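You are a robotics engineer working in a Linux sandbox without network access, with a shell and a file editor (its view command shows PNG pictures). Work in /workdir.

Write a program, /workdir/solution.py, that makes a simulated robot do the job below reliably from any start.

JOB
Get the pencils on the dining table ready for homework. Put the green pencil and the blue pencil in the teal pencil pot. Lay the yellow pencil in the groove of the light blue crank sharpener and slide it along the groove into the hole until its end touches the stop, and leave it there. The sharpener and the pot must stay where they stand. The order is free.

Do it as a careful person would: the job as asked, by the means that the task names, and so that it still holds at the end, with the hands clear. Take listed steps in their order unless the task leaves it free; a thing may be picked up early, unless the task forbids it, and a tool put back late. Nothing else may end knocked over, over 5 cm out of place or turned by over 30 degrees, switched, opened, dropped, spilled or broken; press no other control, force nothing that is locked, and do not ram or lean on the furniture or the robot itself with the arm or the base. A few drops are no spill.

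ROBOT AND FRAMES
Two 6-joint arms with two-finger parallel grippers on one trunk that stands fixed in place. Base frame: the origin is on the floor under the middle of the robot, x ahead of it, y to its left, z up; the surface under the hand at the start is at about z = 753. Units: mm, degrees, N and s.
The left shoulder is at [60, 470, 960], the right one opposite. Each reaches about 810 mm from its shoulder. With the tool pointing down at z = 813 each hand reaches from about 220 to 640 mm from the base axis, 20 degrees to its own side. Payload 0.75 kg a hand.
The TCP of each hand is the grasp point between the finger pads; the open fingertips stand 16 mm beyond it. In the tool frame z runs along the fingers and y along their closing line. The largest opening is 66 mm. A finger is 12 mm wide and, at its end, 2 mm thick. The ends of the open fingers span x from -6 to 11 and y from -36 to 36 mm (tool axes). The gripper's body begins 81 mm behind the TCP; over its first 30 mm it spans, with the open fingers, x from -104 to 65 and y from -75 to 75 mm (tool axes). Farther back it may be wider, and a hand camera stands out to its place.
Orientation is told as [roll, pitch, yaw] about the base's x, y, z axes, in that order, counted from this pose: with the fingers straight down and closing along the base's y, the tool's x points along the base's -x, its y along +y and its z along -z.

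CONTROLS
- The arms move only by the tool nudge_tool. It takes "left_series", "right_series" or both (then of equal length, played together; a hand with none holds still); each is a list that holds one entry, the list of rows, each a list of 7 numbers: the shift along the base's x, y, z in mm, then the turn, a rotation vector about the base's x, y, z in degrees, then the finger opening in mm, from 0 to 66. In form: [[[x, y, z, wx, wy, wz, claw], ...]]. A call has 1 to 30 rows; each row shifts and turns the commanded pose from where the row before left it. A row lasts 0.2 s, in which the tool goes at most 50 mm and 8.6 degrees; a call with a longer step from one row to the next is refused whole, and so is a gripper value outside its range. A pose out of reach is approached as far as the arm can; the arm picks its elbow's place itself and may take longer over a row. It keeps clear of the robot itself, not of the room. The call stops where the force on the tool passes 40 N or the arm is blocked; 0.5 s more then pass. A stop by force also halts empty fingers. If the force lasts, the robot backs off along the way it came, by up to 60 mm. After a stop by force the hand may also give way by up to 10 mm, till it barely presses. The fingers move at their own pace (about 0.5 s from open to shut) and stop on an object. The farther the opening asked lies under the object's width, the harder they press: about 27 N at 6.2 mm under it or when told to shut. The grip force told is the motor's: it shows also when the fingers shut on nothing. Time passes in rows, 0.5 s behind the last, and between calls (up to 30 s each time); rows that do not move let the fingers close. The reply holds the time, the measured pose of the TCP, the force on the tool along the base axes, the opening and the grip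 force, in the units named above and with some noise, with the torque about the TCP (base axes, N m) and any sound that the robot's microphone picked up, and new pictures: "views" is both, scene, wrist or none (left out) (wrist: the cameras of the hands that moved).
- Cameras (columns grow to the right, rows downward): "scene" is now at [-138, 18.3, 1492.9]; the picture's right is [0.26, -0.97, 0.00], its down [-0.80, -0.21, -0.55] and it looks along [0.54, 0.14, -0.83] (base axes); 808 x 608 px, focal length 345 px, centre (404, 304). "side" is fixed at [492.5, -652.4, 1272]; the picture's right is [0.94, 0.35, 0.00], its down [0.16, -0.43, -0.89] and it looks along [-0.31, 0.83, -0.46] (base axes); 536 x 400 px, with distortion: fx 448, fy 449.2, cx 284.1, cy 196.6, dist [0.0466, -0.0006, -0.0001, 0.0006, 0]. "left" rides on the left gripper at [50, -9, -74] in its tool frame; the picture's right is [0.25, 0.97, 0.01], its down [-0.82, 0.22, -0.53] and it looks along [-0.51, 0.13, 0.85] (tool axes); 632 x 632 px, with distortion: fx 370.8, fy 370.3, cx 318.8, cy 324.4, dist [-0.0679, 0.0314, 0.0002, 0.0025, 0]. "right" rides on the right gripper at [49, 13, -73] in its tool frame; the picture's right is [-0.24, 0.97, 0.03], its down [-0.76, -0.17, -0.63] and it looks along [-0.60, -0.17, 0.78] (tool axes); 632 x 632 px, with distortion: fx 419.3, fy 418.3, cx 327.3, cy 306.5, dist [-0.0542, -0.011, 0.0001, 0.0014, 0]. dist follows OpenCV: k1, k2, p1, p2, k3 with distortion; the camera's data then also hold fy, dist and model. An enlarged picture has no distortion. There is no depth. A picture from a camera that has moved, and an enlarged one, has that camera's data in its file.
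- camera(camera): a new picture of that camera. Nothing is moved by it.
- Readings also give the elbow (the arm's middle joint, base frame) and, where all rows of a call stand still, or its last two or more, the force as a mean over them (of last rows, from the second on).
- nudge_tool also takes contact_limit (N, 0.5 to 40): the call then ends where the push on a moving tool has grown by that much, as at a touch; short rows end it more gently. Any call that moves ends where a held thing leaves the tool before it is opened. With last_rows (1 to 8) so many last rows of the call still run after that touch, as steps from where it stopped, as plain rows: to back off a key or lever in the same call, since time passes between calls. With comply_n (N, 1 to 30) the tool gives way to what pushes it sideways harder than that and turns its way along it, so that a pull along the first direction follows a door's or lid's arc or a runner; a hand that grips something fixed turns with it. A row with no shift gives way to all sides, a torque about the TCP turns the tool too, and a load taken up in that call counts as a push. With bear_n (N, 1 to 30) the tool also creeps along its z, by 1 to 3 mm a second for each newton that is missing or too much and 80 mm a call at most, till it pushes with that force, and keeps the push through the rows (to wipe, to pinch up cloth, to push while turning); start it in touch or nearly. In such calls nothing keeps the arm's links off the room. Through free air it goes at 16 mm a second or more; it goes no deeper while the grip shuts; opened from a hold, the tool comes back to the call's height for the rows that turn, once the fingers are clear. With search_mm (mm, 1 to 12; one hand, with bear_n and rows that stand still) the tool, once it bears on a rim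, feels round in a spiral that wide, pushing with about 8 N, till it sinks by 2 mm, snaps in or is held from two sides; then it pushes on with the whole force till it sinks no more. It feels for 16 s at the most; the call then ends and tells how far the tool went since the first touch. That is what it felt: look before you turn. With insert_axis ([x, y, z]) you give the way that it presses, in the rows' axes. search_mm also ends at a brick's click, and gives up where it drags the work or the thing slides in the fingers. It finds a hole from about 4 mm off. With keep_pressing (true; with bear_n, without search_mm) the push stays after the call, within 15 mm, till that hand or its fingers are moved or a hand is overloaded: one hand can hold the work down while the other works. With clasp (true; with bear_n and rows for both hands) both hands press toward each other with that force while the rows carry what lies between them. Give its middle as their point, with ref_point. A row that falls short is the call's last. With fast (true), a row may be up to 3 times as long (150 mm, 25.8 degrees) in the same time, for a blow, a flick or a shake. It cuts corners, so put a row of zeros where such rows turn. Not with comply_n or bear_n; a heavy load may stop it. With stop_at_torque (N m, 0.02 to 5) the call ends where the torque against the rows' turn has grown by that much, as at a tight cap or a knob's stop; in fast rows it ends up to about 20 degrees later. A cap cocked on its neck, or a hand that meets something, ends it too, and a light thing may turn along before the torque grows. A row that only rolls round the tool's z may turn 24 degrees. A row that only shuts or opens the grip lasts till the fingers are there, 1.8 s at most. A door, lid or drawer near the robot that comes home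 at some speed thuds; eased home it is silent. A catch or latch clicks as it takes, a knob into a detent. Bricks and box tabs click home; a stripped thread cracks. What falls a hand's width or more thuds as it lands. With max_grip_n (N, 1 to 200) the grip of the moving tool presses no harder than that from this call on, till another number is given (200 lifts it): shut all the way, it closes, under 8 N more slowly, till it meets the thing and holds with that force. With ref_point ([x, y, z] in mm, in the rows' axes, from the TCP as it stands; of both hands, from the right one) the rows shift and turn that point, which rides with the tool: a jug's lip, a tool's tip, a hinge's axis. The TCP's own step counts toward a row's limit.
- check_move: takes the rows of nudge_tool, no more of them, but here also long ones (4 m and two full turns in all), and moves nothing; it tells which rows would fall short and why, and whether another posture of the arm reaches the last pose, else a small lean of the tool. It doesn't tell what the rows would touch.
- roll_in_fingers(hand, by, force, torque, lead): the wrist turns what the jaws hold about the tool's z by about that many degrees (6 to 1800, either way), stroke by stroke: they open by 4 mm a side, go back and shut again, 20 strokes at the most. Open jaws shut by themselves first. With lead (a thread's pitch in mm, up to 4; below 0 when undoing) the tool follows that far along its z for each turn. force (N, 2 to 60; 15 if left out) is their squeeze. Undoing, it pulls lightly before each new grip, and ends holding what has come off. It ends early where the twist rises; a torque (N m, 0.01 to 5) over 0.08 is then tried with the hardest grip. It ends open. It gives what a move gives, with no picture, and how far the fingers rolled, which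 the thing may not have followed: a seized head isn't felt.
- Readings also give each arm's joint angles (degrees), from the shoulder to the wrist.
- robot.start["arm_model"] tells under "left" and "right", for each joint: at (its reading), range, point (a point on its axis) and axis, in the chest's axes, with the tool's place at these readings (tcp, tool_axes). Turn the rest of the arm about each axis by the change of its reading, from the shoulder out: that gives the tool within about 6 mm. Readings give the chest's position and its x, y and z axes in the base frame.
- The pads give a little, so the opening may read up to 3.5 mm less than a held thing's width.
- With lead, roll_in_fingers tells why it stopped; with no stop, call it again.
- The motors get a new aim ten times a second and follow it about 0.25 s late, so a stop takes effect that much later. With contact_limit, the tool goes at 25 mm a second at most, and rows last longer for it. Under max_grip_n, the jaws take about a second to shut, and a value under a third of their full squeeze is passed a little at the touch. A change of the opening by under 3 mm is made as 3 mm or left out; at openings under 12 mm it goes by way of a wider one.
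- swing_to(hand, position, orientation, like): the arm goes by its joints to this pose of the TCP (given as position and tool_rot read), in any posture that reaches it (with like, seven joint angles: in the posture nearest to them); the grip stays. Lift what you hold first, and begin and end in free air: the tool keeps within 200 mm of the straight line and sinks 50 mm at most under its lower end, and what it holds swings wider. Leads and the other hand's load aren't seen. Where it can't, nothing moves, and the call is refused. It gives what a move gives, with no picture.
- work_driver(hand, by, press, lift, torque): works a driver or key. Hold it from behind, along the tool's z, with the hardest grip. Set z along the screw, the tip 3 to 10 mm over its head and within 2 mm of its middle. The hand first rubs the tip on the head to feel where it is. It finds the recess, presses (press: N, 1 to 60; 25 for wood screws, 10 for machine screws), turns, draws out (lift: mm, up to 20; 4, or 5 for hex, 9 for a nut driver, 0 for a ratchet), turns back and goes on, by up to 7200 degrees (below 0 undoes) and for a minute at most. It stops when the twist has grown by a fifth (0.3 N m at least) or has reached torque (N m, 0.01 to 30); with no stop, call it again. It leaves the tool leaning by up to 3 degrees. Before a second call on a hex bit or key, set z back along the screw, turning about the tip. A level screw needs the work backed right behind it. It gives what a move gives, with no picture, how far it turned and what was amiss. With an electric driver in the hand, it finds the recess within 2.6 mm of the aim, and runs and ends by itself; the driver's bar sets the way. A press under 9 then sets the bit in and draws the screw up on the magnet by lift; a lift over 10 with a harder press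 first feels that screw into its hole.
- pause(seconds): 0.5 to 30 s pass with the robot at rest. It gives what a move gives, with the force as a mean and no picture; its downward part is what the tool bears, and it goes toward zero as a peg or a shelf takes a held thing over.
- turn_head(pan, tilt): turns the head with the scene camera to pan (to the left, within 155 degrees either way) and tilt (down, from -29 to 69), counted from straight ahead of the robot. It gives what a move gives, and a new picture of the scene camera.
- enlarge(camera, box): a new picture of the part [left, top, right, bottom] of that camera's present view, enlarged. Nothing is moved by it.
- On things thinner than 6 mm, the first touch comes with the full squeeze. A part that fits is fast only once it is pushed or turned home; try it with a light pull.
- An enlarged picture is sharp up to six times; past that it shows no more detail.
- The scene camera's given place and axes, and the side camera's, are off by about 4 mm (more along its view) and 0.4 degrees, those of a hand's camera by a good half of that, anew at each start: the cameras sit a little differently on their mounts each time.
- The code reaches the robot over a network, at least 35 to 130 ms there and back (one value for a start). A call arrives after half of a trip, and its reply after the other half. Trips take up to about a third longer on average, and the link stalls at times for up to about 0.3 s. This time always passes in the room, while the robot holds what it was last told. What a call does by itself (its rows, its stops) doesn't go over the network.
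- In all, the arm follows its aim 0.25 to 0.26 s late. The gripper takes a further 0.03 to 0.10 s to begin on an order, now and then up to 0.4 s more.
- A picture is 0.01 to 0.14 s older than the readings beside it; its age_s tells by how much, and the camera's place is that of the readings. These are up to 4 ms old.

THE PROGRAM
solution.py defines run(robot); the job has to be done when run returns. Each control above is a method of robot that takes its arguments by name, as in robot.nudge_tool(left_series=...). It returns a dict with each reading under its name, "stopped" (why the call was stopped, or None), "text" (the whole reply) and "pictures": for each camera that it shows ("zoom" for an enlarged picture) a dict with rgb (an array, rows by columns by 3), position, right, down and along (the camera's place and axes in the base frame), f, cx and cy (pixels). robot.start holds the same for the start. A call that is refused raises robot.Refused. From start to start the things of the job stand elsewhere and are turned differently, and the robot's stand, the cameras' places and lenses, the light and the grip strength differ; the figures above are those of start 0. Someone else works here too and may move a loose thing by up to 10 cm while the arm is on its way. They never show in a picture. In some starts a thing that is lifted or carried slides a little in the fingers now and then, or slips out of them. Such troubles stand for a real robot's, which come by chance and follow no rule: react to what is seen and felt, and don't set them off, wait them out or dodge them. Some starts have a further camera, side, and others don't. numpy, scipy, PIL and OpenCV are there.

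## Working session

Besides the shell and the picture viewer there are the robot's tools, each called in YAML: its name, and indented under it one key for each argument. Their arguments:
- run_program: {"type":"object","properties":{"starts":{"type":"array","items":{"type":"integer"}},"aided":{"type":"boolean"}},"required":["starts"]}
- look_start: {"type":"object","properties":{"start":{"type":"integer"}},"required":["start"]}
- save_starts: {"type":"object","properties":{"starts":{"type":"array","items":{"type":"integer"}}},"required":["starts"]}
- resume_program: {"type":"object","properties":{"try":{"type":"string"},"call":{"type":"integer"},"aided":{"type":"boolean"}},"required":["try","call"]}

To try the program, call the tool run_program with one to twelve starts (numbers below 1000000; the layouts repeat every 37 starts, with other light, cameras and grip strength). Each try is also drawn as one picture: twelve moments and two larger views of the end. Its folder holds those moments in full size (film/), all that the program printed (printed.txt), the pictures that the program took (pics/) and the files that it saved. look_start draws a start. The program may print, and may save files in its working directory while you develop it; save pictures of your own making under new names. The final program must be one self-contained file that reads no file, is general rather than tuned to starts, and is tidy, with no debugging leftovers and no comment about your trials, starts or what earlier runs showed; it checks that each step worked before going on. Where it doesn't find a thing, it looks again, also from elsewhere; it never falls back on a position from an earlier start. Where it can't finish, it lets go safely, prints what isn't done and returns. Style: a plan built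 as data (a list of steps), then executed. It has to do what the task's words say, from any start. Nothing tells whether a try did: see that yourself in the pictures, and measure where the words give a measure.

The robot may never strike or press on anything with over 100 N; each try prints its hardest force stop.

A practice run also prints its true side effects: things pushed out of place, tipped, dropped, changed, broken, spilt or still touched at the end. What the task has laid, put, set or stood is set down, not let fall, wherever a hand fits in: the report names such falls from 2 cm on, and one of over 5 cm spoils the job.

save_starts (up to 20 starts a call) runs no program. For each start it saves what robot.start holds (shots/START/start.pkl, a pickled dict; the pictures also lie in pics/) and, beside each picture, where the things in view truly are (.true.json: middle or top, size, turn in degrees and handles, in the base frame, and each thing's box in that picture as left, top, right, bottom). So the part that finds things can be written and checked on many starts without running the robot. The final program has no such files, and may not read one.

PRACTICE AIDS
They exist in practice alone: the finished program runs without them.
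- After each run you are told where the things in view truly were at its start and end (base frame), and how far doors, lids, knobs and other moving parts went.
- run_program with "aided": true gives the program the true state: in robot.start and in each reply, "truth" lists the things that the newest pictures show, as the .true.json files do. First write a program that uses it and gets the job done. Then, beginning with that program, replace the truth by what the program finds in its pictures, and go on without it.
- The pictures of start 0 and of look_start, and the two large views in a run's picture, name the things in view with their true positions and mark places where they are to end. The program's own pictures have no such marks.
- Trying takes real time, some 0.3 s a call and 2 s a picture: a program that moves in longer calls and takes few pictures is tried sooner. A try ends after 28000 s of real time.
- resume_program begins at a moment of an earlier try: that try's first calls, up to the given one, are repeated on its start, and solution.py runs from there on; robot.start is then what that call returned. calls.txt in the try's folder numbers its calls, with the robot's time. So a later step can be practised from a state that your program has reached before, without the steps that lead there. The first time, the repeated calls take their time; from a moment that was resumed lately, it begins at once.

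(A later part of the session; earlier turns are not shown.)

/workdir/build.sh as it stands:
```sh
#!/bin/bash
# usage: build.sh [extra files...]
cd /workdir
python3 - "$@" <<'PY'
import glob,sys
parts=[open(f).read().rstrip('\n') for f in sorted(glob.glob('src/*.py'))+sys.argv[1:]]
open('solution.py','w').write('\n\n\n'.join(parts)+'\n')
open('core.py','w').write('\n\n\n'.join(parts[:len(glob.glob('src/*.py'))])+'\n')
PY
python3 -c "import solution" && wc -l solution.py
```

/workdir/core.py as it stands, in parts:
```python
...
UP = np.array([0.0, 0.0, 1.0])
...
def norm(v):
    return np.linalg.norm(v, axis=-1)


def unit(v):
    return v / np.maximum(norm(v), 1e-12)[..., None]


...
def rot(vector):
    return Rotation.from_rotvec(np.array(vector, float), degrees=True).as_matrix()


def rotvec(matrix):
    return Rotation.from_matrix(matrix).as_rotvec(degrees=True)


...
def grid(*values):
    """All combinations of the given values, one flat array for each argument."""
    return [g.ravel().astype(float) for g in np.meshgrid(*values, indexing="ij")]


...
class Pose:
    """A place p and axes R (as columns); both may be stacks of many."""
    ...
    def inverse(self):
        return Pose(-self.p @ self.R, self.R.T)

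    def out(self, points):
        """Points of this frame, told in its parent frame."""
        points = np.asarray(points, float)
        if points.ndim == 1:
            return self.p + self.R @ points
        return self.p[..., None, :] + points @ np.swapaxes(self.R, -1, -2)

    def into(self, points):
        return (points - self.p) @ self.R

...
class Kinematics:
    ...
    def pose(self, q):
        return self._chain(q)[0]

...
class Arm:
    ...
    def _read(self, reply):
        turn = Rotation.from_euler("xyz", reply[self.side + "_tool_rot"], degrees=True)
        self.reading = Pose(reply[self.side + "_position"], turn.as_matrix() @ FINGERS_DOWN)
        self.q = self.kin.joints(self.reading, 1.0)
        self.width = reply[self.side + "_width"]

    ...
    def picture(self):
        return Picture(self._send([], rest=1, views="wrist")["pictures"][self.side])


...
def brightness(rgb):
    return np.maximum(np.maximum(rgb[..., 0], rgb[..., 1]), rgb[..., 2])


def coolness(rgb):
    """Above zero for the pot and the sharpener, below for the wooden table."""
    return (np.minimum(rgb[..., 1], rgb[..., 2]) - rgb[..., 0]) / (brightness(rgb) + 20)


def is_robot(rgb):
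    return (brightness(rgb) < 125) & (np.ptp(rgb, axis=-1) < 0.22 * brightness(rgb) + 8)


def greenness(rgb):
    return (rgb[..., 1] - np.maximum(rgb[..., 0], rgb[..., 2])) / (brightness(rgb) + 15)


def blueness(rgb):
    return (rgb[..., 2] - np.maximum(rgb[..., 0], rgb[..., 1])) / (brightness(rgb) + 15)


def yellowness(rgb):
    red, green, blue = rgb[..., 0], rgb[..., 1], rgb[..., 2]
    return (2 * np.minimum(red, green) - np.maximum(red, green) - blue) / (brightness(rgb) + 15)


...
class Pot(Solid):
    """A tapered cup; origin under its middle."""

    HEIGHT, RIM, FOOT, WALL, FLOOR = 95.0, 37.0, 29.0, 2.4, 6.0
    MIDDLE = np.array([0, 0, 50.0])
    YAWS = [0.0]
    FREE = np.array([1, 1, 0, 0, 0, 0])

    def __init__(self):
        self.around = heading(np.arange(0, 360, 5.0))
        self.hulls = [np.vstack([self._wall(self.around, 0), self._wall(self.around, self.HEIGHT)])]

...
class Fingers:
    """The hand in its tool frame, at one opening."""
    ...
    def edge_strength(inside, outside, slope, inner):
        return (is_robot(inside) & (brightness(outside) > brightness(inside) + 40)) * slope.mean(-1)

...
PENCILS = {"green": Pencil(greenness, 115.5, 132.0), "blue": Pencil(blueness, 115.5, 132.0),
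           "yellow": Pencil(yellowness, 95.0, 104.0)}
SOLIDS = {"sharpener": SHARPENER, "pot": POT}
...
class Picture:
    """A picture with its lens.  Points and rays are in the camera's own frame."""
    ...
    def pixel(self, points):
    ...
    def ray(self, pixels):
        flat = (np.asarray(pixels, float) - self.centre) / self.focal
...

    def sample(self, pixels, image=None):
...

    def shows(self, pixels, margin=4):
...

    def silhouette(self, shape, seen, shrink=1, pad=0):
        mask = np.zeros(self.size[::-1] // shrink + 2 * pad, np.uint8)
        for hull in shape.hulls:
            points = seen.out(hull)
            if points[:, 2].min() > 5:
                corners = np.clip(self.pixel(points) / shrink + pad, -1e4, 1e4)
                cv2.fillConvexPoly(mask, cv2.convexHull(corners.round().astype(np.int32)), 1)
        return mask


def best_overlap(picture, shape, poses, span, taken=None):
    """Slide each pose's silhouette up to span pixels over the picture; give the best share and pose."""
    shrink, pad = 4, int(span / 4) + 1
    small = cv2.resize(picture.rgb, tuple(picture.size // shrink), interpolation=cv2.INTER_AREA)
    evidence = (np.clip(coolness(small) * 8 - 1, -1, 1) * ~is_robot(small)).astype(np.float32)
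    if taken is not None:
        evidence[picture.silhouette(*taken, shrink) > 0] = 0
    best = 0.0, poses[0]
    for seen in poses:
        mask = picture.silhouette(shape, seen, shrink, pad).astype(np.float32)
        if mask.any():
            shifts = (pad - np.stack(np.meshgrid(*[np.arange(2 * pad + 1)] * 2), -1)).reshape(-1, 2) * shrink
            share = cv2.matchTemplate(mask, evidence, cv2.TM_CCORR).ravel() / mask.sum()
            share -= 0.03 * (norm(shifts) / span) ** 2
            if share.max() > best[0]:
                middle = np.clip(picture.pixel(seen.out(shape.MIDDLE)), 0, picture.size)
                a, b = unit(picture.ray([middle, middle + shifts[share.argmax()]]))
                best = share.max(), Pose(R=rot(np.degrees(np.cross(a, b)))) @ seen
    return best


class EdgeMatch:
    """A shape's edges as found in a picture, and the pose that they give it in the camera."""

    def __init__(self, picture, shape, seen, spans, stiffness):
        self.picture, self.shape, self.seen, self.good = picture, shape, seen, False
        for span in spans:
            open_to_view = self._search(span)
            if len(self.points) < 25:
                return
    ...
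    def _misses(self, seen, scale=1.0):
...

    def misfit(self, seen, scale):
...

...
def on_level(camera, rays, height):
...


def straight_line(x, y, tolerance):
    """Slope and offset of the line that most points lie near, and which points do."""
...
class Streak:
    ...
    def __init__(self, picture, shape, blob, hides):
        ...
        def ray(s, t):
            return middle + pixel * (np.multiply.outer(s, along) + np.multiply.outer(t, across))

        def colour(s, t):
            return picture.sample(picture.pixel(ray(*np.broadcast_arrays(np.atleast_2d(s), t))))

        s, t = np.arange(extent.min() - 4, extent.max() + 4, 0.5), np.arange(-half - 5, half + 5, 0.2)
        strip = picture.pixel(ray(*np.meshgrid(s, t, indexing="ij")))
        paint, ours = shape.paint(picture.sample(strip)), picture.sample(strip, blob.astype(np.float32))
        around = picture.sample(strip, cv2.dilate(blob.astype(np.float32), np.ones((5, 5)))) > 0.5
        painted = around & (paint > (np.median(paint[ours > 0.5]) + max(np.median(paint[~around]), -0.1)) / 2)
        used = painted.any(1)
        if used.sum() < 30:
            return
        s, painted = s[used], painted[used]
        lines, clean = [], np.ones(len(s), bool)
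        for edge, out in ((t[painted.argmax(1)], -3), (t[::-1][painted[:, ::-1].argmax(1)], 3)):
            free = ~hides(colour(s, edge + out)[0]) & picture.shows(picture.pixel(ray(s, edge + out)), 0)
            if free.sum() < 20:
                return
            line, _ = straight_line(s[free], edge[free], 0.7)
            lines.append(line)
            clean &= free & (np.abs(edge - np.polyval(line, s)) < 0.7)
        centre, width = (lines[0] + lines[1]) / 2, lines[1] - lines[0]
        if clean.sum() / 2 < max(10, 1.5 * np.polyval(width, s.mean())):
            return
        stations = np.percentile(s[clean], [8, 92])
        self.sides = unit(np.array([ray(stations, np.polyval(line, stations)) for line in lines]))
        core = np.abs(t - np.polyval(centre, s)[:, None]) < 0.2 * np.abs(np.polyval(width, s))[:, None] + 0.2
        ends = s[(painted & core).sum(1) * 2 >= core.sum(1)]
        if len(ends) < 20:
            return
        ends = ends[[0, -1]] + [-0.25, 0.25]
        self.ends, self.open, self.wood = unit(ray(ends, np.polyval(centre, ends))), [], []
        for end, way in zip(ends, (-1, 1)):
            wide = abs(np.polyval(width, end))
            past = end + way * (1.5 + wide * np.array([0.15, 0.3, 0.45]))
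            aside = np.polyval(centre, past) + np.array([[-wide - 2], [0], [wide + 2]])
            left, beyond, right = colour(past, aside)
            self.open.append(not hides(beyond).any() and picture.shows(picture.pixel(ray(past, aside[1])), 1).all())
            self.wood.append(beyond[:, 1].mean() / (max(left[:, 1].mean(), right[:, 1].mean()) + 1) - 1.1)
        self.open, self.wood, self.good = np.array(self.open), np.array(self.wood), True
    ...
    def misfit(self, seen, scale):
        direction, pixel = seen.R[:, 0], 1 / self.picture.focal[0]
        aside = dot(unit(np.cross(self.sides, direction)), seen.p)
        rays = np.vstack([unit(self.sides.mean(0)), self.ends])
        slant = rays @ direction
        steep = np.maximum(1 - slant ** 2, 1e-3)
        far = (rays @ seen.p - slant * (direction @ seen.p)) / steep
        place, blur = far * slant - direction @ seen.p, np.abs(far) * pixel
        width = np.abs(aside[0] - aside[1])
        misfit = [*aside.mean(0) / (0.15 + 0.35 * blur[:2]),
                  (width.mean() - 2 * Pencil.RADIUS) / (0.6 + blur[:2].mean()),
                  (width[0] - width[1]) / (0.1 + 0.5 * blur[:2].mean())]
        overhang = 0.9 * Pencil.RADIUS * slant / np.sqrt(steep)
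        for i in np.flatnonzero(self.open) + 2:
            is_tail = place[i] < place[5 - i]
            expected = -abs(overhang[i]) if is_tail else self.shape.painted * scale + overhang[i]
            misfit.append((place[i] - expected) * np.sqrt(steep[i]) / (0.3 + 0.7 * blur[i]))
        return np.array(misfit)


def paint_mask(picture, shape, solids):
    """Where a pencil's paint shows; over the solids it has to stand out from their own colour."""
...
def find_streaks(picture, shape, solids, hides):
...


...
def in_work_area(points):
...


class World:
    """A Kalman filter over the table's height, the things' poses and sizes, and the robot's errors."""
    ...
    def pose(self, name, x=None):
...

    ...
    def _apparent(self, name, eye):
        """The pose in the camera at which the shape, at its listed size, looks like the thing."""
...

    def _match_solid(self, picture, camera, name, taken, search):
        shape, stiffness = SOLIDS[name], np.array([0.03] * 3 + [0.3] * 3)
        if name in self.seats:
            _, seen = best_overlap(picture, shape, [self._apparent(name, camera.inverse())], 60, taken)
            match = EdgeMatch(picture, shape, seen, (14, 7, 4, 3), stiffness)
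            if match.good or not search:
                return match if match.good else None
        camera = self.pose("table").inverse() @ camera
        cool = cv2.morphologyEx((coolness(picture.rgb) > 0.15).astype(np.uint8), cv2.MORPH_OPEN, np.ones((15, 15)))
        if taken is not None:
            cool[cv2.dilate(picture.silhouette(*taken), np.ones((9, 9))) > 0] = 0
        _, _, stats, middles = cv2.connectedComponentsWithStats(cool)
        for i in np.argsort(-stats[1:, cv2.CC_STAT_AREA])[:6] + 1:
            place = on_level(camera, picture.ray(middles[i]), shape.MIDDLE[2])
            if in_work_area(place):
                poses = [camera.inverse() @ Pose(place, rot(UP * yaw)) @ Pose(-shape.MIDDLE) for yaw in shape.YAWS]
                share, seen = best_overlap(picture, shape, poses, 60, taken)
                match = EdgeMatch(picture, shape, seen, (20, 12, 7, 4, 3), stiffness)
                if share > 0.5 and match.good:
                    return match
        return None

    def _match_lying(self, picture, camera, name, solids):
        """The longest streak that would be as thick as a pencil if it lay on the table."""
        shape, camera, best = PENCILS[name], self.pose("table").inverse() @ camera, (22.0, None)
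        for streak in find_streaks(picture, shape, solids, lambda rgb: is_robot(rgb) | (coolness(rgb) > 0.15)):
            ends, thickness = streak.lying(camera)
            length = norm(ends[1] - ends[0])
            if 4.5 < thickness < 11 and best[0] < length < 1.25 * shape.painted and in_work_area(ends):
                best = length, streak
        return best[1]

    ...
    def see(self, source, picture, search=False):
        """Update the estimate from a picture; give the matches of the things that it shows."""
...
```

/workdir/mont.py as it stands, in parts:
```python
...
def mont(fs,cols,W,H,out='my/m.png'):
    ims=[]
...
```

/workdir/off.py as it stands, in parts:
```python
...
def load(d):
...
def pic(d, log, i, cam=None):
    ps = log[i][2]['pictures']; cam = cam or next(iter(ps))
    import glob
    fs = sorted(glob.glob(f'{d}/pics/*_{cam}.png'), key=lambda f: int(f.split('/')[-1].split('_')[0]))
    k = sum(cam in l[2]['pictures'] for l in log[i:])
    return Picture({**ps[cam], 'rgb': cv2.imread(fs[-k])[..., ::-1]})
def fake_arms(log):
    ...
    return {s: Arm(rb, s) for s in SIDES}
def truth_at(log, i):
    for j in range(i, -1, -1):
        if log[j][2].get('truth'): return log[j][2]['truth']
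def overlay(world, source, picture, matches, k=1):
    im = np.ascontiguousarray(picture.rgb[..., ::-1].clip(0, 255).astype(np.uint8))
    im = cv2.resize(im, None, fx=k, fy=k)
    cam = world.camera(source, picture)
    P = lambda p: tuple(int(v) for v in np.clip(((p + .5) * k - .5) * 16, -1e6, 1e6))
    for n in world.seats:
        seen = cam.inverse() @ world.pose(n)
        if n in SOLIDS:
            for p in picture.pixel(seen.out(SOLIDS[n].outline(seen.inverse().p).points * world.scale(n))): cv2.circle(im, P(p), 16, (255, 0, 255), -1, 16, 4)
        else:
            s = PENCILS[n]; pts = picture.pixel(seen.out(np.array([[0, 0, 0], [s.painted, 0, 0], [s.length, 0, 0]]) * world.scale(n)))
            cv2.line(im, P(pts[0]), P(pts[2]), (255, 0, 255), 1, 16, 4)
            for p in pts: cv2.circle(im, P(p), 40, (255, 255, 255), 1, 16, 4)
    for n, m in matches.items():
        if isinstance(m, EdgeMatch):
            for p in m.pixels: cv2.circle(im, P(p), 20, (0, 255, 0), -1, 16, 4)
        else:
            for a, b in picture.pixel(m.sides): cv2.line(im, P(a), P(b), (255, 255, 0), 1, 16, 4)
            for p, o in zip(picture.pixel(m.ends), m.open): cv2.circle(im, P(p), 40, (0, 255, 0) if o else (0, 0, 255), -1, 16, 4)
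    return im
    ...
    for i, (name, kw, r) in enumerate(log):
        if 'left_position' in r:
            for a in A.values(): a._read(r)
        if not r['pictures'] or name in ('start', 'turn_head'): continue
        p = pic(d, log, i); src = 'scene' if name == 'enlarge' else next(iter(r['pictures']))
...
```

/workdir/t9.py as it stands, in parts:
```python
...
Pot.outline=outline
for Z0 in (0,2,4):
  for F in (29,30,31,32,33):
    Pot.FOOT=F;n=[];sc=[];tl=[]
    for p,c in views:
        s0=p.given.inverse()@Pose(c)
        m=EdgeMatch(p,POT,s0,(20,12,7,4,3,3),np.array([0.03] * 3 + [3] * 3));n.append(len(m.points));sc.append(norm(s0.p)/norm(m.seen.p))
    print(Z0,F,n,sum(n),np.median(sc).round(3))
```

```bash
cd /workdir && python3 - <<'EOF'
s=open('t9.py').read()
s=s.replace("for Z0 in (0,2,4):","for Z0,RIM in itertools.product((0,1.5),(36.3,36.7,37.1)):").replace("(29,30,31,32,33)","(26,27,27.5,28)").replace("Pot.FOOT=F;","Pot.FOOT=F;Pot.RIM=RIM;").replace("print(Z0,F","print(Z0,RIM,F").replace("n.append(len(m.points));","n.append(len(m.points));tl.append(m._misses(m.seen).std());").replace(".round(3))",".round(3),np.mean(tl).round(2))")
open('t9.py','w').write(s)
EOF
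python3 t9.py
```

```text
0 36.3 26 [93, 114, 101, 99, 94, 93, 100, 95, 101, 88] 978 1.013 0.42
0 36.3 27 [113, 117, 110, 107, 95, 92, 106, 94, 110, 86] 1030 1.009 0.38
0 36.3 27.5 [115, 117, 108, 104, 96, 94, 108, 96, 109, 86] 1033 1.007 0.38
0 36.3 28 [114, 117, 109, 106, 95, 94, 101, 96, 106, 87] 1025 1.004 0.42
0 36.7 26 [89, 113, 93, 74, 92, 69, 98, 97, 100, 87] 912 1.009 0.51
0 36.7 27 [114, 116, 108, 104, 94, 93, 106, 94, 108, 86] 1023 1.003 0.39
0 36.7 27.5 [117, 116, 108, 105, 96, 92, 103, 95, 109, 85] 1026 1.001 0.33
0 36.7 28 [116, 115, 107, 106, 96, 92, 105, 95, 109, 86] 1027 0.998 0.32
0 37.1 26 [78, 91, 79, 82, 77, 64, 82, 72, 81, 79] 785 1.012 0.54
0 37.1 27 [109, 117, 108, 81, 94, 70, 102, 94, 105, 84] 964 0.998 0.48
0 37.1 27.5 [116, 116, 107, 107, 95, 93, 105, 96, 105, 85] 1025 0.996 0.39
0 37.1 28 [117, 115, 106, 106, 96, 91, 108, 94, 106, 86] 1025 0.993 0.33
1.5 36.3 26 [101, 113, 105, 77, 93, 80, 100, 99, 104, 86] 958 1.019 0.51
1.5 36.3 27 [117, 116, 108, 107, 95, 92, 105, 94, 107, 86] 1027 1.014 0.34
1.5 36.3 27.5 [116, 116, 109, 106, 95, 92, 102, 95, 109, 85] 1025 1.011 0.29
1.5 36.3 28 [114, 116, 107, 105, 95, 93, 104, 95, 109, 86] 1024 1.008 0.33
1.5 36.7 26 [88, 92, 82, 87, 77, 65, 85, 73, 85, 80] 814 1.022 0.54
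1.5 36.7 27 [116, 117, 106, 78, 94, 70, 104, 95, 105, 85] 970 1.009 0.45
1.5 36.7 27.5 [116, 115, 106, 107, 94, 92, 104, 95, 104, 85] 1018 1.006 0.37
1.5 36.7 28 [116, 116, 105, 108, 95, 91, 105, 92, 106, 85] 1019 1.003 0.35
1.5 37.1 26 [84, 90, 81, 82, 70, 65, 81, 71, 82, 59] 765 1.02 0.55
1.5 37.1 27 [98, 94, 85, 86, 77, 66, 84, 70, 86, 79] 825 1.011 0.48
1.5 37.1 27.5 [102, 117, 85, 88, 86, 67, 86, 74, 95, 84] 884 1.004 0.46
1.5 37.1 28 [99, 116, 104, 75, 93, 83, 106, 87, 103, 84] 950 0.997 0.44
```

```bash
cd /workdir && python3 - <<'EOF'
import re
def sub(f,a,b):
    s=open(f).read();assert s.count(a)==1,(f,a,s.count(a));open(f,'w').write(s.replace(a,b))
open('ed.py','w').write('''def sub(f,a,b):
    import glob
    f=glob.glob('/workdir/src/'+f+'_*.py')[0] if len(f)==1 else f
    s=open(f).read();assert s.count(a)==1,(f,a,s.count(a));open(f,'w').write(s.replace(a,b))
def between(f,a,z,b):
    import glob
    f=glob.glob('/workdir/src/'+f+'_*.py')[0] if len(f)==1 else f
    s=open(f).read();assert s.count(a)==1,(f,a,s.count(a));i=s.index(a);j=s.index(z,i) if z else len(s);open(f,'w').write(s[:i]+b+s[j:])
''')
from ed import *
sub('c','95.0, 37.0, 29.0, 2.4, 6.0','95.0, 36.7, 27.7, 2.4, 6.0')
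between('d','def best_overlap','class EdgeMatch','''def best_overlaps(picture, shape, poses, taken, span=60):
    """The poses, best first, each turned so that its silhouette covers most blue-green."""
    shrink, pad = 4, span // 4
    small = cv2.resize(picture.rgb, tuple(picture.size // shrink), interpolation=cv2.INTER_AREA)
    evidence = (np.clip(coolness(small) * 8 - 0.5, -1, 1) * ~is_robot(small)).astype(np.float32)
    if taken is not None:
        evidence[picture.silhouette(*taken, shrink) > 0] = 0
    shifts = (pad - np.stack(np.meshgrid(*[np.arange(2 * pad + 1)] * 2), -1)).reshape(-1, 2) * shrink
    found = []
    for seen in poses:
        mask = picture.silhouette(shape, seen, shrink, pad).astype(np.float32)
        cover = cv2.matchTemplate(mask, evidence, cv2.TM_CCORR).ravel()
        cover -= 0.03 * mask.sum() * (norm(shifts) / span) ** 2
        if cover.max() > 20:
            middle = np.clip(picture.pixel(seen.out(shape.MIDDLE)), 0, picture.size)
            a, b = unit(picture.ray([middle, middle + shifts[cover.argmax()]]))
            found.append((cover.max(), Pose(R=rot(np.degrees(np.cross(a, b)))) @ seen))
    return [seen for _, seen in sorted(found, key=lambda pair: -pair[0])]


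''')
sub('d','corners = np.clip(self.pixel(points) / shrink + pad, -1e4, 1e4)','corners = np.clip((self.pixel(points) + 0.5) / shrink - 0.5 + pad, -1e4, 1e4)')
between('e','    def _match_solid','    def _match_lying','''    def _match_solid(self, picture, camera, name, taken, search):
        shape, stiffness = SOLIDS[name], np.array([0.03] * 3 + [0.3] * 3)
        if name in self.seats:
            for seen in best_overlaps(picture, shape, [self._apparent(name, camera.inverse())], taken):
                match = EdgeMatch(picture, shape, seen, (14, 7, 4, 3), stiffness)
                if match.good:
                    return match
        if not search:
            return None
        camera = self.pose("table").inverse() @ camera
        cool = cv2.morphologyEx((coolness(picture.rgb) > 0.12).astype(np.uint8), cv2.MORPH_OPEN, np.ones((15, 15)))
        if taken is not None:
            cool[cv2.dilate(picture.silhouette(*taken), np.ones((9, 9))) > 0] = 0
        _, _, stats, middles = cv2.connectedComponentsWithStats(cool)
        for i in np.argsort(-stats[1:, cv2.CC_STAT_AREA])[:6] + 1:
            place = on_level(camera, picture.ray(middles[i]), shape.MIDDLE[2])
            if in_work_area(place):
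                poses = [camera.inverse() @ Pose(place, rot(UP * yaw)) @ Pose(-shape.MIDDLE) for yaw in shape.YAWS]
                matches = [EdgeMatch(picture, shape, seen, (20, 12, 7, 4, 3), stiffness)
                           for seen in best_overlaps(picture, shape, poses, taken)[:5]]
                matches = [match for match in matches if match.good]
                if matches:
                    return max(matches, key=lambda match: len(match.points))
        return None

''')
EOF
./build.sh; for s in 0 1 2 3; do python3 off.py runs/009_start$s; done | cut -c1-170
```

```text
1005 solution.py
runs/009_start0 corner [ 248.69 -189.42    0.  ] -0.5864607575385461
4 scene 0.5s spgby s(0.4 -2.5 -2.1 |-0.0) p(1.3 -3.0 -2.1) g(0.3 -2.8 -1.5 |0.4) b(0.9 -2.9 -1.5 |-0.1) y(1.2 -3.5 -1.5 |-0.0)
5 scene 0.1s pgb s(3.9 -1.0 -0.9 |0.0) p(4.2 -1.9 -0.9) g(3.5 -1.7 -0.3 |0.4) b(3.6 -2.1 -0.3 |-0.2) y(4.6 -2.1 -0.3 |-0.0)
6 scene 0.2s spgby s(4.3 0.4 -1.3 |-0.0) p(4.5 -0.7 -1.3) g(3.7 -0.4 -0.7 |0.4) b(3.9 -0.9 -0.7 |-0.3) y(4.7 -0.3 -0.7 |-0.0)
7 scene 0.1s pgb s(4.4 0.1 -0.8 |-0.0) p(4.7 -0.9 -0.8) g(3.9 -0.6 -0.2 |0.4) b(4.0 -1.1 -0.2 |-0.3) y(4.9 -0.5 -0.2 |-0.0)
8 scene 0.1s spy s(4.1 -0.3 -1.1 |0.0) p(4.7 -1.2 -1.1) g(4.0 -1.0 -0.5 |0.4) b(4.1 -1.5 -0.5 |-0.2) y(4.8 -0.9 -0.5 |0.0)
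9 scene 0.1s sy s(3.8 -0.3 -1.2 |0.0) p(4.4 -1.3 -1.2) g(3.7 -1.0 -0.6 |0.4) b(3.8 -1.6 -0.6 |-0.2) y(4.6 -0.9 -0.6 |-0.0)
11 left 0.5s lspby s(0.7 1.4 -0.9 |0.1) p(1.5 0.6 -0.9) g(0.9 1.0 -0.3 |0.5) b(1.2 0.1 -0.3 |-0.1) y(1.4 0.8 -0.3 |0.1)
13 left 0.3s sy s(2.1 2.1 -2.7 |0.1) p(2.6 0.7 -2.7) g(2.1 0.7 -2.1 |0.4) b(2.0 0.2 -2.1 |-0.1) y(2.4 1.5 -2.0 |0.0)
17 right 0.1s rg s(2.0 2.0 -2.2 |0.1) p(2.5 0.6 -2.2) g(1.9 0.6 -1.6 |0.4) b(1.9 0.1 -1.6 |-0.2) y(2.3 1.3 -1.6 |0.0)
19 right 0.0s g s(1.1 2.7 -2.0 |0.1) p(1.7 1.5 -2.0) g(1.1 1.5 -1.4 |0.5) b(1.2 0.9 -1.5 |-0.1) y(1.4 2.1 -1.4 |0.0)
21 right 0.1s g s(0.8 2.7 -2.0 |0.1) p(1.4 1.4 -2.0) g(0.8 1.5 -1.4 |0.4) b(0.9 0.9 -1.4 |-0.1) y(1.1 2.0 -1.3 |0.0)
24 right 0.2s spgby s(1.0 2.8 -1.5 |0.1) p(1.7 1.6 -1.5) g(1.2 1.7 -0.9 |0.5) b(1.3 1.0 -1.0 |-0.1) y(1.4 2.1 -0.9 |0.1)
26 right 0.6s sgby s(0.6 2.6 -1.2 |0.2) p(1.4 1.6 -1.2) g(0.9 2.0 -0.6 |0.5) b(1.2 1.1 -0.6 |-0.1) y(1.1 2.0 -0.5 |0.1)
runs/009_start1 corner [ 295.77 -286.53    0.  ] 0.7602346920017132
4 scene 0.5s spgby p(1.5 -0.9 -1.7) g(1.2 -1.9 -2.1 |0.5) b(1.5 -2.5 -2.1 |0.3) y(1.4 -1.6 -2.1 |0.3)
5 scene 0.1s pgb p(4.5 -0.4 -0.7) g(4.3 -1.9 -1.1 |0.4) b(4.5 -2.1 -1.1 |0.3) y(4.7 -0.9 -1.1 |0.3)
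6 scene 0.1s pgy p(5.5 -0.3 0.3) g(5.3 -1.9 -0.1 |0.4) b(5.4 -2.0 -0.1 |0.3) y(6.1 -1.0 -0.1 |0.3)
7 scene 0.1s gby p(5.4 -0.3 0.4) g(5.2 -1.9 -0.0 |0.4) b(5.3 -2.0 -0.0 |0.3) y(6.0 -1.0 -0.0 |0.3)
8 scene 0.1s spgby p(5.6 0.0 0.5) g(5.4 -1.6 0.1 |0.4) b(5.5 -1.7 0.1 |0.4) y(6.1 -0.7 0.1 |0.3)
11 right 0.2s rspgby s(1.9 -0.8 0.8 |0.8) p(4.2 -1.4 0.8) g(3.9 -2.7 0.4 |0.3) b(4.2 -2.8 0.4 |0.3) y(4.8 -2.0 0.4 |0.2)
13 right 0.1s sgby s(1.8 -0.9 0.8 |0.8) p(4.0 -1.3 0.8) g(3.8 -2.5 0.4 |0.3) b(4.2 -2.7 0.4 |0.3) y(4.6 -1.9 0.4 |0.2)
16 right 0.1s pgby s(0.8 -1.1 2.0 |0.7) p(2.6 -1.3 2.0) g(2.2 -2.2 1.6 |0.2) b(2.8 -2.4 1.6 |0.2) y(3.3 -1.9 1.7 |0.1)
18 right 0.4s gby s(0.4 -1.1 2.2 |0.7) p(2.2 -1.3 2.2) g(1.8 -2.3 1.8 |0.2) b(2.3 -2.9 1.8 |0.5) y(2.9 -2.0 1.9 |0.1)
20 right 0.1s gb s(0.3 -1.2 2.4 |0.7) p(2.1 -1.4 2.4) g(1.7 -2.4 2.0 |0.2) b(2.2 -2.9 2.0 |0.4) y(2.8 -2.1 2.0 |0.1)
runs/009_start2 corner [ 252.94 -252.25    0.  ] -2.2126054597558795
4 scene 0.5s spgby p(6.3 4.0 0.2) g(5.9 2.5 -0.2 |0.3) b(4.2 3.4 -0.2 |0.4) y(4.5 4.1 -0.2 |0.2)
5 scene 0.1s gb p(6.5 3.9 -0.1) g(6.2 2.5 -0.5 |0.3) b(4.4 3.7 -0.5 |0.3) y(4.7 4.1 -0.5 |0.2)
6 scene 0.1s sp p(7.3 2.8 1.2) g(7.4 1.4 0.8 |0.3) b(5.3 2.5 0.8 |0.4) y(5.4 2.8 0.8 |0.2)
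7 scene 0.1s by p(7.4 2.8 1.1) g(7.5 1.3 0.7 |0.3) b(5.3 2.6 0.7 |0.4) y(5.2 2.8 0.7 |0.2)
8 scene 0.1s sby p(7.2 2.6 1.0) g(7.3 1.2 0.6 |0.3) b(5.2 2.4 0.6 |0.4) y(5.0 2.6 0.6 |0.1)
11 left 0.1s lby s(4.5 1.2 1.4 |0.5) p(5.8 1.6 1.4) g(5.7 0.4 1.0 |0.3) b(4.0 1.6 1.0 |0.3) y(3.9 1.6 1.0 |0.1)
13 left 0.1s y s(4.4 1.1 1.7 |0.5) p(5.7 1.6 1.7) g(5.6 0.3 1.3 |0.3) b(3.9 1.6 1.3 |0.3) y(9.1 4.4 1.3 |0.9)
15 left 0.0s y s(5.8 1.9 0.7 |0.5) p(7.1 2.2 0.7) g(7.1 0.8 0.3 |0.3) b(5.2 2.1 0.3 |0.4) y(8.3 3.3 0.3 |0.5)
20 right 0.1s pg s(3.8 0.9 1.8 |0.4) p(4.9 1.4 1.8) g(4.6 0.2 1.4 |0.2) b(3.1 1.5 1.4 |0.3) y(6.8 2.6 1.4 |0.5)
22 right 0.1s g s(3.6 0.9 2.3 |0.4) p(4.8 1.3 2.3) g(4.4 0.1 1.9 |0.2) b(2.9 1.5 1.9 |0.3) y(6.7 2.6 1.9 |0.5)
24 right 0.1s g s(3.6 0.9 2.5 |0.4) p(4.7 1.3 2.5) g(4.3 0.1 2.1 |0.2) b(2.9 1.5 2.1 |0.3) y(6.6 2.5 2.1 |0.5)
27 right 0.1s gb s(3.7 0.7 2.3 |0.4) p(4.7 1.2 2.3) g(4.1 0.1 1.9 |0.2) b(3.0 1.5 1.9 |0.3) y(6.7 2.5 1.9 |0.5)
29 right 0.1s b s(4.0 0.8 1.6 |0.3) p(5.0 1.1 1.6) g(4.3 -0.1 1.2 |0.2) b(3.2 1.5 1.2 |0.3) y(6.8 2.5 1.2 |0.5)
31 right 0.0s b s(4.1 0.8 1.5 |0.3) p(5.0 1.2 1.5) g(4.4 -0.1 1.1 |0.2) b(3.2 1.5 1.1 |0.3) y(6.9 2.6 1.1 |0.5)
runs/009_start3 corner [ 267.41 -231.44    0.  ] 4.524329333438243
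4 scene 0.5s spgby s(2.1 0.1 0.6 |0.3) p(2.0 -0.4 0.6) g(2.3 -3.7 0.2 |0.2) b(1.6 -0.9 0.2 |-0.4) y(1.3 -0.1 0.2 |0.2)
5 scene 0.1s gb s(1.9 0.1 0.8 |0.3) p(1.9 -0.4 0.8) g(2.2 -3.6 0.4 |0.1) b(1.4 -0.8 0.4 |-0.4) y(1.1 -0.2 0.4 |0.2)
6 scene 0.2s spby s(3.5 0.5 2.0 |0.4) p(3.5 -0.0 2.0) g(4.2 -3.3 1.6 |0.1) b(3.2 -0.4 1.6 |-0.4) y(3.1 0.5 1.6 |0.2)
7 scene 0.1s pgb s(3.9 0.5 2.5 |0.4) p(3.9 0.1 2.5) g(4.6 -3.1 2.1 |0.1) b(3.6 -0.3 2.1 |-0.4) y(3.5 0.6 2.1 |0.2)
8 scene 0.1s sy s(3.7 0.3 2.7 |0.4) p(3.7 -0.1 2.7) g(4.5 -3.3 2.3 |0.1) b(3.5 -0.5 2.3 |-0.4) y(3.3 0.6 2.3 |0.3)
9 scene 0.1s s s(3.2 0.1 2.5 |0.3) p(3.2 -0.2 2.5) g(3.8 -3.4 2.1 |0.1) b(2.9 -0.6 2.1 |-0.4) y(2.8 0.5 2.1 |0.2)
11 left 0.8s lspgby s(3.6 1.1 1.4 |0.4) p(3.4 0.6 1.4) g(4.1 -2.5 1.0 |0.1) b(3.2 0.2 1.1 |-0.4) y(3.3 5.0 1.0 |-179.7)
13 left 0.1s sby s(3.3 0.5 0.4 |0.3) p(3.1 0.1 0.4) g(3.6 -2.9 -0.0 |0.1) b(2.8 -0.2 0.0 |-0.4) y(3.1 4.1 -0.0 |-179.8)
15 left 0.3s sb s(3.2 0.4 -0.0 |0.3) p(3.0 0.1 -0.0) g(3.5 -3.0 -0.4 |0.1) b(2.7 -0.2 -0.4 |-0.4) y(3.0 4.0 -0.4 |-179.8)
19 right 0.6s spg s(2.6 -0.1 -0.8 |0.3) p(2.4 -0.4 -0.8) g(2.5 -3.4 -1.2 |0.1) b(1.9 -0.6 -1.1 |-0.5) y(2.4 3.7 -1.2 |-179.8)
21 right 0.1s sg s(3.1 -0.0 -1.9 |0.3) p(2.9 -0.4 -1.9) g(3.0 -3.5 -2.3 |0.1) b(2.4 -0.7 -2.3 |-0.5) y(2.9 3.6 -2.3 |-179.8)
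23 right 0.1s g s(3.0 -0.1 -1.6 |0.3) p(2.8 -0.4 -1.6) g(2.9 -3.6 -2.0 |0.1) b(2.3 -0.7 -2.0 |-0.5) y(2.8 3.6 -2.0 |-179.8)
26 right 0.1s pb s(2.9 -0.1 -1.4 |0.3) p(2.6 -0.3 -1.4) g(2.7 -3.4 -1.8 |0.1) b(2.1 -0.5 -1.8 |-0.5) y(2.7 3.7 -1.8 |-179.8)
28 right 0.1s b s(3.0 -0.1 -0.6 |0.3) p(2.9 -0.3 -0.6) g(3.1 -3.2 -1.0 |0.2) b(2.5 -0.6 -1.0 |-0.4) y(2.9 3.6 -1.0 |-179.8)
30 right 0.1s b s(2.8 -0.2 -0.2 |0.3) p(2.7 -0.4 -0.2) g(2.9 -3.2 -0.6 |0.1) b(2.3 -0.6 -0.6 |-0.4) y(2.8 3.5 -0.6 |-179.8)
```

```bash
cd /workdir && python3 - <<'EOF'
from ed import *
between('off.py','def truth_at','def overlay','''def truth_at(log, i):
    out = []
    for j in list(range(i, -1, -1)) + list(range(i, len(log))):
        T = log[j][2].get('truth') or []
        for t in T:
            same = [o for o in out if o['name'] == t['name']]
            if not same or (t['name'] == 'coloured pencil' and len(same) < 2 and (any(same[0] is u for u in T) or (sum(u['name'] == t['name'] for u in T) == 2 and t is max((u for u in T if u['name'] == t['name']), key=lambda u: norm(np.subtract(u['centre'], same[0]['centre'])))))): out.append(t)
    return out
''')
EOF
cat > t10.py <<'EOF'
from off import *
import glob
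strips=[]
for d in sorted(glob.glob('runs/009_*')):
    log, _ = load(d); A = fake_arms(log); W = World(A); nz = 0;k=0
    for i, (name, kw, r) in enumerate(log):
        if 'left_position' in r:
            for a in A.values(): a._read(r)
        if not r['pictures'] or name in ('start', 'turn_head'): continue
        p = pic(d, log, i); src = 'scene' if name == 'enlarge' else next(iter(r['pictures']))
        m = W.see(src, p, search=nz == 0); nz+=1
        if 'yellow' not in W.seats: continue
        cam=W.camera(src,p);seen=cam.inverse()@W.pose('yellow');dr=seen.R[:,0]
        s=np.arange(-14,120,1/3);t=np.arange(-9,9,1/3);ax=seen.p+s[:,None]*dr;ac=unit(np.cross(ax,dr))
        px=p.pixel(ax[None]+ac[None]*t[:,None,None])
        if p.shows(px).mean()<.6 or (src=='scene' and nz>1 and (k:=k+1)>1): continue
        im=p.sample(px)
        if is_robot(im).mean()>.6: continue
        im=np.ascontiguousarray(im[...,::-1].astype(np.uint8))
        y=m.get('yellow')
        cv2.putText(im,f"{d[14:]}/{i}{src[0]} "+(str(y.wood.round(2)) if y else 'none'),(60,12),0,.45,(255,255,255),1);strips.append(im)
print(len(strips));mont(strips,3,402,56)
EOF
python3 t10.py
```

```text
45
```

View /workdir/my/m.png

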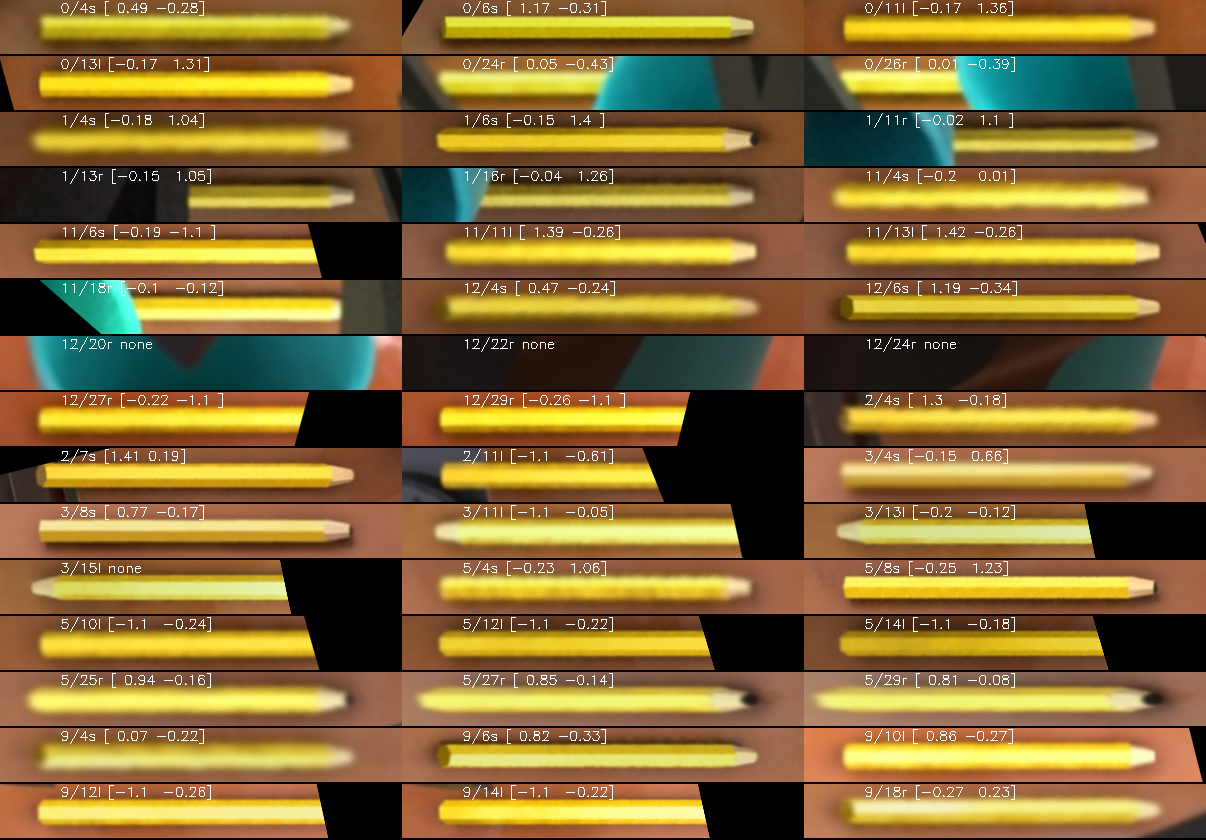

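```bash
cd /workdir && cat > t11.py <<'EOF'
from off import *
d='runs/009_start3';log,_=load(d);p=pic(d,log,15)
m=paint_mask(p,PENCILS['yellow'],[]);y=yellowness(p.rgb)
print(y[100,280:335:2]);print(y[200:300:3,282])
for s in find_streaks(p,PENCILS['yellow'],[],is_robot):print(p.pixel(s.sides),p.pixel(s.ends),s.open,s.wood)
# fingers
for s in (0,1,2,3,5,9,11,12):
    d=f'runs/009_start{s}';log,_=load(d);A=fake_arms(log);W=World(A)
    for i,(name,kw,r) in enumerate(log):
        if name=='nudge_tool' and r['pictures']:
            src=next(iter(r['pictures']));A[src]._read(r)
            if A[src].width>45:
                p=pic(d,log,i);s0=W.camera(src,p).inverse()@W.pose(src)
                m=EdgeMatch(p,Fingers(A[src].width),s0,(35,15,6,3),np.array([0.03] * 3 + [3] * 3))
                e=s0.inverse()@m.seen
                print(s,i,src,m.good,len(m.points),e.p,rotvec(e.R),m._misses(m.seen).std().round(2) if m.good else '',np.median(p.rgb[is_robot(p.rgb)],0))
EOF
python3 t11.py
```

```text
[-0.08 -0.06 -0.07 -0.07 -0.07 -0.06  0.1   0.37  0.51  0.53  0.51  0.45  0.31  0.26  0.25  0.25  0.25  0.25  0.26  0.38  0.49  0.5   0.42  0.21 -0.04 -0.06 -0.06 -0.06]
[ 0.52  0.52  0.53  0.53  0.54  0.54  0.54  0.53  0.52  0.5   0.5   0.49  0.49  0.49  0.5   0.51  0.51  0.51  0.51  0.51  0.51  0.51  0.51  0.51  0.49  0.5   0.3   0.17  0.19  0.19  0.18  0.07 -0.06
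 -0.05]
[[[304.38  20.9 ]
  [271.59 247.76]]

 [[340.32  26.25]
  [297.16 251.78]]] [[321.59  27.91]
 [279.55 279.37]] [ True  True] [0.9  0.79]
0 11 left True 44 [0.39 2.15 1.37] [ 0.03  0.01 -0.04] 0.16 [44.88 39.89 35.66]
0 17 right True 30 [-1.44  2.26 -2.19] [-0.02  0.01  0.02] 0.14 [50.3  49.77 43.52]
1 11 right True 48 [ 1.12 -1.   -0.38] [ 0.01 -0.02 -0.08] 0.2 [33.   32.07 32.11]
2 11 left True 38 [ 4.53 -2.16 -4.49] [-0.02 -0.    0.16] 0.24 [50.17 44.86 47.91]
2 20 right False 17 [-1.07 -6.97 13.93] [-0.  0.  0.]  [40.17 39.74 38.57]
3 11 left True 47 [-0.73 -2.26 -1.48] [-0.01 -0.    0.05] 0.16 [50.96 49.13 43.24]
3 19 right False 16 [0. 0. 0.] [0. 0. 0.]  [43.82 40.15 34.59]
5 10 left True 60 [-0.65 -4.68 -1.36] [ 0.   -0.03  0.02] 0.19 [41.49 38.11 34.94]
5 18 right True 45 [-3.01 -2.92  3.12] [ 0.05 -0.02 -0.32] 0.1 [31.18 31.54 30.4 ]
9 10 left True 42 [-0.76 -1.02  1.93] [-0.01 -0.07  0.12] 0.21 [55.37 48.21 51.78]
9 18 right True 58 [ 0.81 -1.16  0.81] [ 0.04  0.01 -0.2 ] 0.12 [41.08 39.09 39.56]
11 11 left True 49 [-0.63  0.47 -1.7 ] [-0.03 -0.02  0.5 ] 0.16 [43.24 42.53 38.16]
11 18 right True 51 [-1.17  0.98 -1.66] [ 0.03 -0.02 -0.16] 0.15 [52.28 54.63 46.38]
12 11 left False 18 [0. 0. 0.] [0. 0. 0.]  [54.43 45.52 40.81]
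12 20 right True 25 [-1.85 -1.32  1.48] [ 0.04  0.01 -0.03] 0.21 [43.1  34.8  35.96]
```

```bash
cd /workdir && cat > t12.py <<'EOF'
from off import *
import json
R=[]
for s in range(20):
    st=pickle.load(open(f'shots/{s}/start.pkl','rb'))
    for c in ('scene','left','right'):
        p=Picture(st['pictures'][c]);T=json.load(open(f'shots/{s}/pics/000_{c}.true.json'))['things']
        pts=np.stack(grid(np.arange(330,600,5.),np.arange(-150,280,5.),[750]),-1);px=p.pixel(p.given.into(pts));col=p.sample(px[None])[0][p.shows(px)];col=col[coolness(col)<-.25]
        y=yellowness(col);row=[np.median(y),np.percentile(y,97)]
        b=[t['box'] for t in T if t['name']=='pencil']
        rb=p.rgb[is_robot(p.rgb)]
        row+=[np.percentile(greenness(rb),99),np.percentile(blueness(rb),99)]
        R.append(row)
R=np.array(R);print(np.percentile(R,[0,10,50,90,100],axis=0))
EOF
python3 t12.py; python3 mont.py 3 480 480 runs/009_start2/pics/$(ls runs/009_start2/pics | grep right.png | sed -n 2p) runs/009_start3/pics/023_right.png runs/009_start12/pics/$(ls runs/009_start12/pics | grep left.png | sed -n 2p)
```

```text
Traceback (most recent call last):
  File "/workdir/t12.py", line 10, in <module>
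    b=[t['box'] for t in T if t['name']=='pencil']
       ~^^^^^^^
KeyError: 'box'
```

View /workdir/my/m.png

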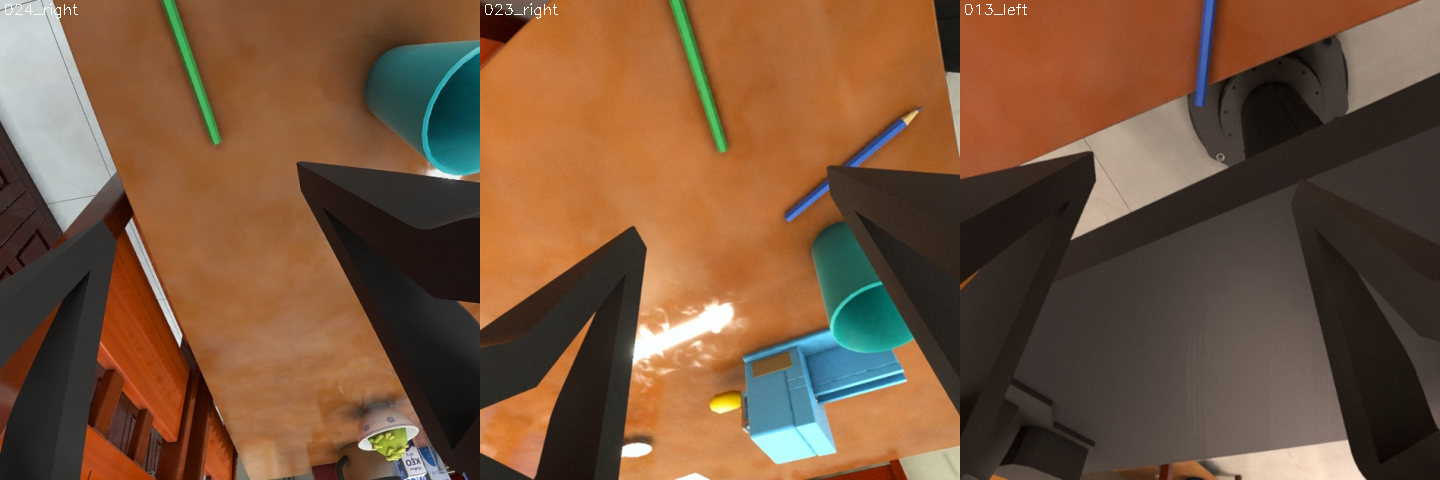

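```bash
cd /workdir && sed -i "/b=\[t\['box'\]/d" t12.py && python3 t12.py && python3 - <<'EOF'
from ed import *
sub('c','''    return (brightness(rgb) < 125) & (np.ptp(rgb, axis=-1) < 0.22 * brightness(rgb) + 8)''','''    """Dark grey, or tinged by the table that it mirrors."""
    light = brightness(rgb)
    return (light < 125) & (np.ptp(rgb, axis=-1) < np.minimum(0.45 * light + 4, 40)) & (coolness(rgb) < 0.13)''')
sub('c','(is_robot(inside) & (brightness(outside) > brightness(inside) + 40))','((brightness(inside) < 100) & (brightness(outside) > brightness(inside) + 40))')
between('d','        paint, ours = shape.paint','        lines, clean','''        paint, blob = shape.paint(picture.sample(strip)), blob.astype(np.float32)
        within = picture.sample(strip, cv2.erode(blob, np.ones((3, 3)))) > 0.4
        around = picture.sample(strip, cv2.dilate(blob, np.ones((5, 5)))) > 0.5
        painted = around & (paint > (np.percentile(paint[within], 15) + max(np.median(paint[~around]), -0.1)) / 2)
        richest = (paint * around).max(1)
        used = painted.any(1) & (richest > 0.55 * np.median(richest))
        if used.sum() < 30:
            return
        s, painted, tolerance = s[used], painted[used], 0.6 + 0.03 * half
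''')
sub('d','straight_line(s[free], edge[free], 0.7)','straight_line(s[free], edge[free], tolerance)')
sub('d','np.polyval(line, s)) < 0.7)','np.polyval(line, s)) < tolerance)')
between('d','        core = np.abs(t - np','        self.ends, self.open','''        ends = s[[0, -1]] + [-0.5, 0.5]
''')
sub('d','''            misfit.append((place[i] - expected) * np.sqrt(steep[i]) / (0.3 + 0.7 * blur[i]))
''','''            doubt = 0.3 if is_tail else 0.8 if self.wood[i - 2] > 0.4 else 6.0
            misfit.append((place[i] - expected) * np.sqrt(steep[i]) / (doubt + 0.7 * blur[i]))
''')
EOF
```

```text
[[-0.29 -0.21 -0.07 -0.13]
 [-0.23 -0.14 -0.04 -0.06]
 [-0.15 -0.06  0.01  0.  ]
 [-0.07  0.06  0.06  0.07]
 [ 0.01  0.18  0.13  0.1 ]]
```

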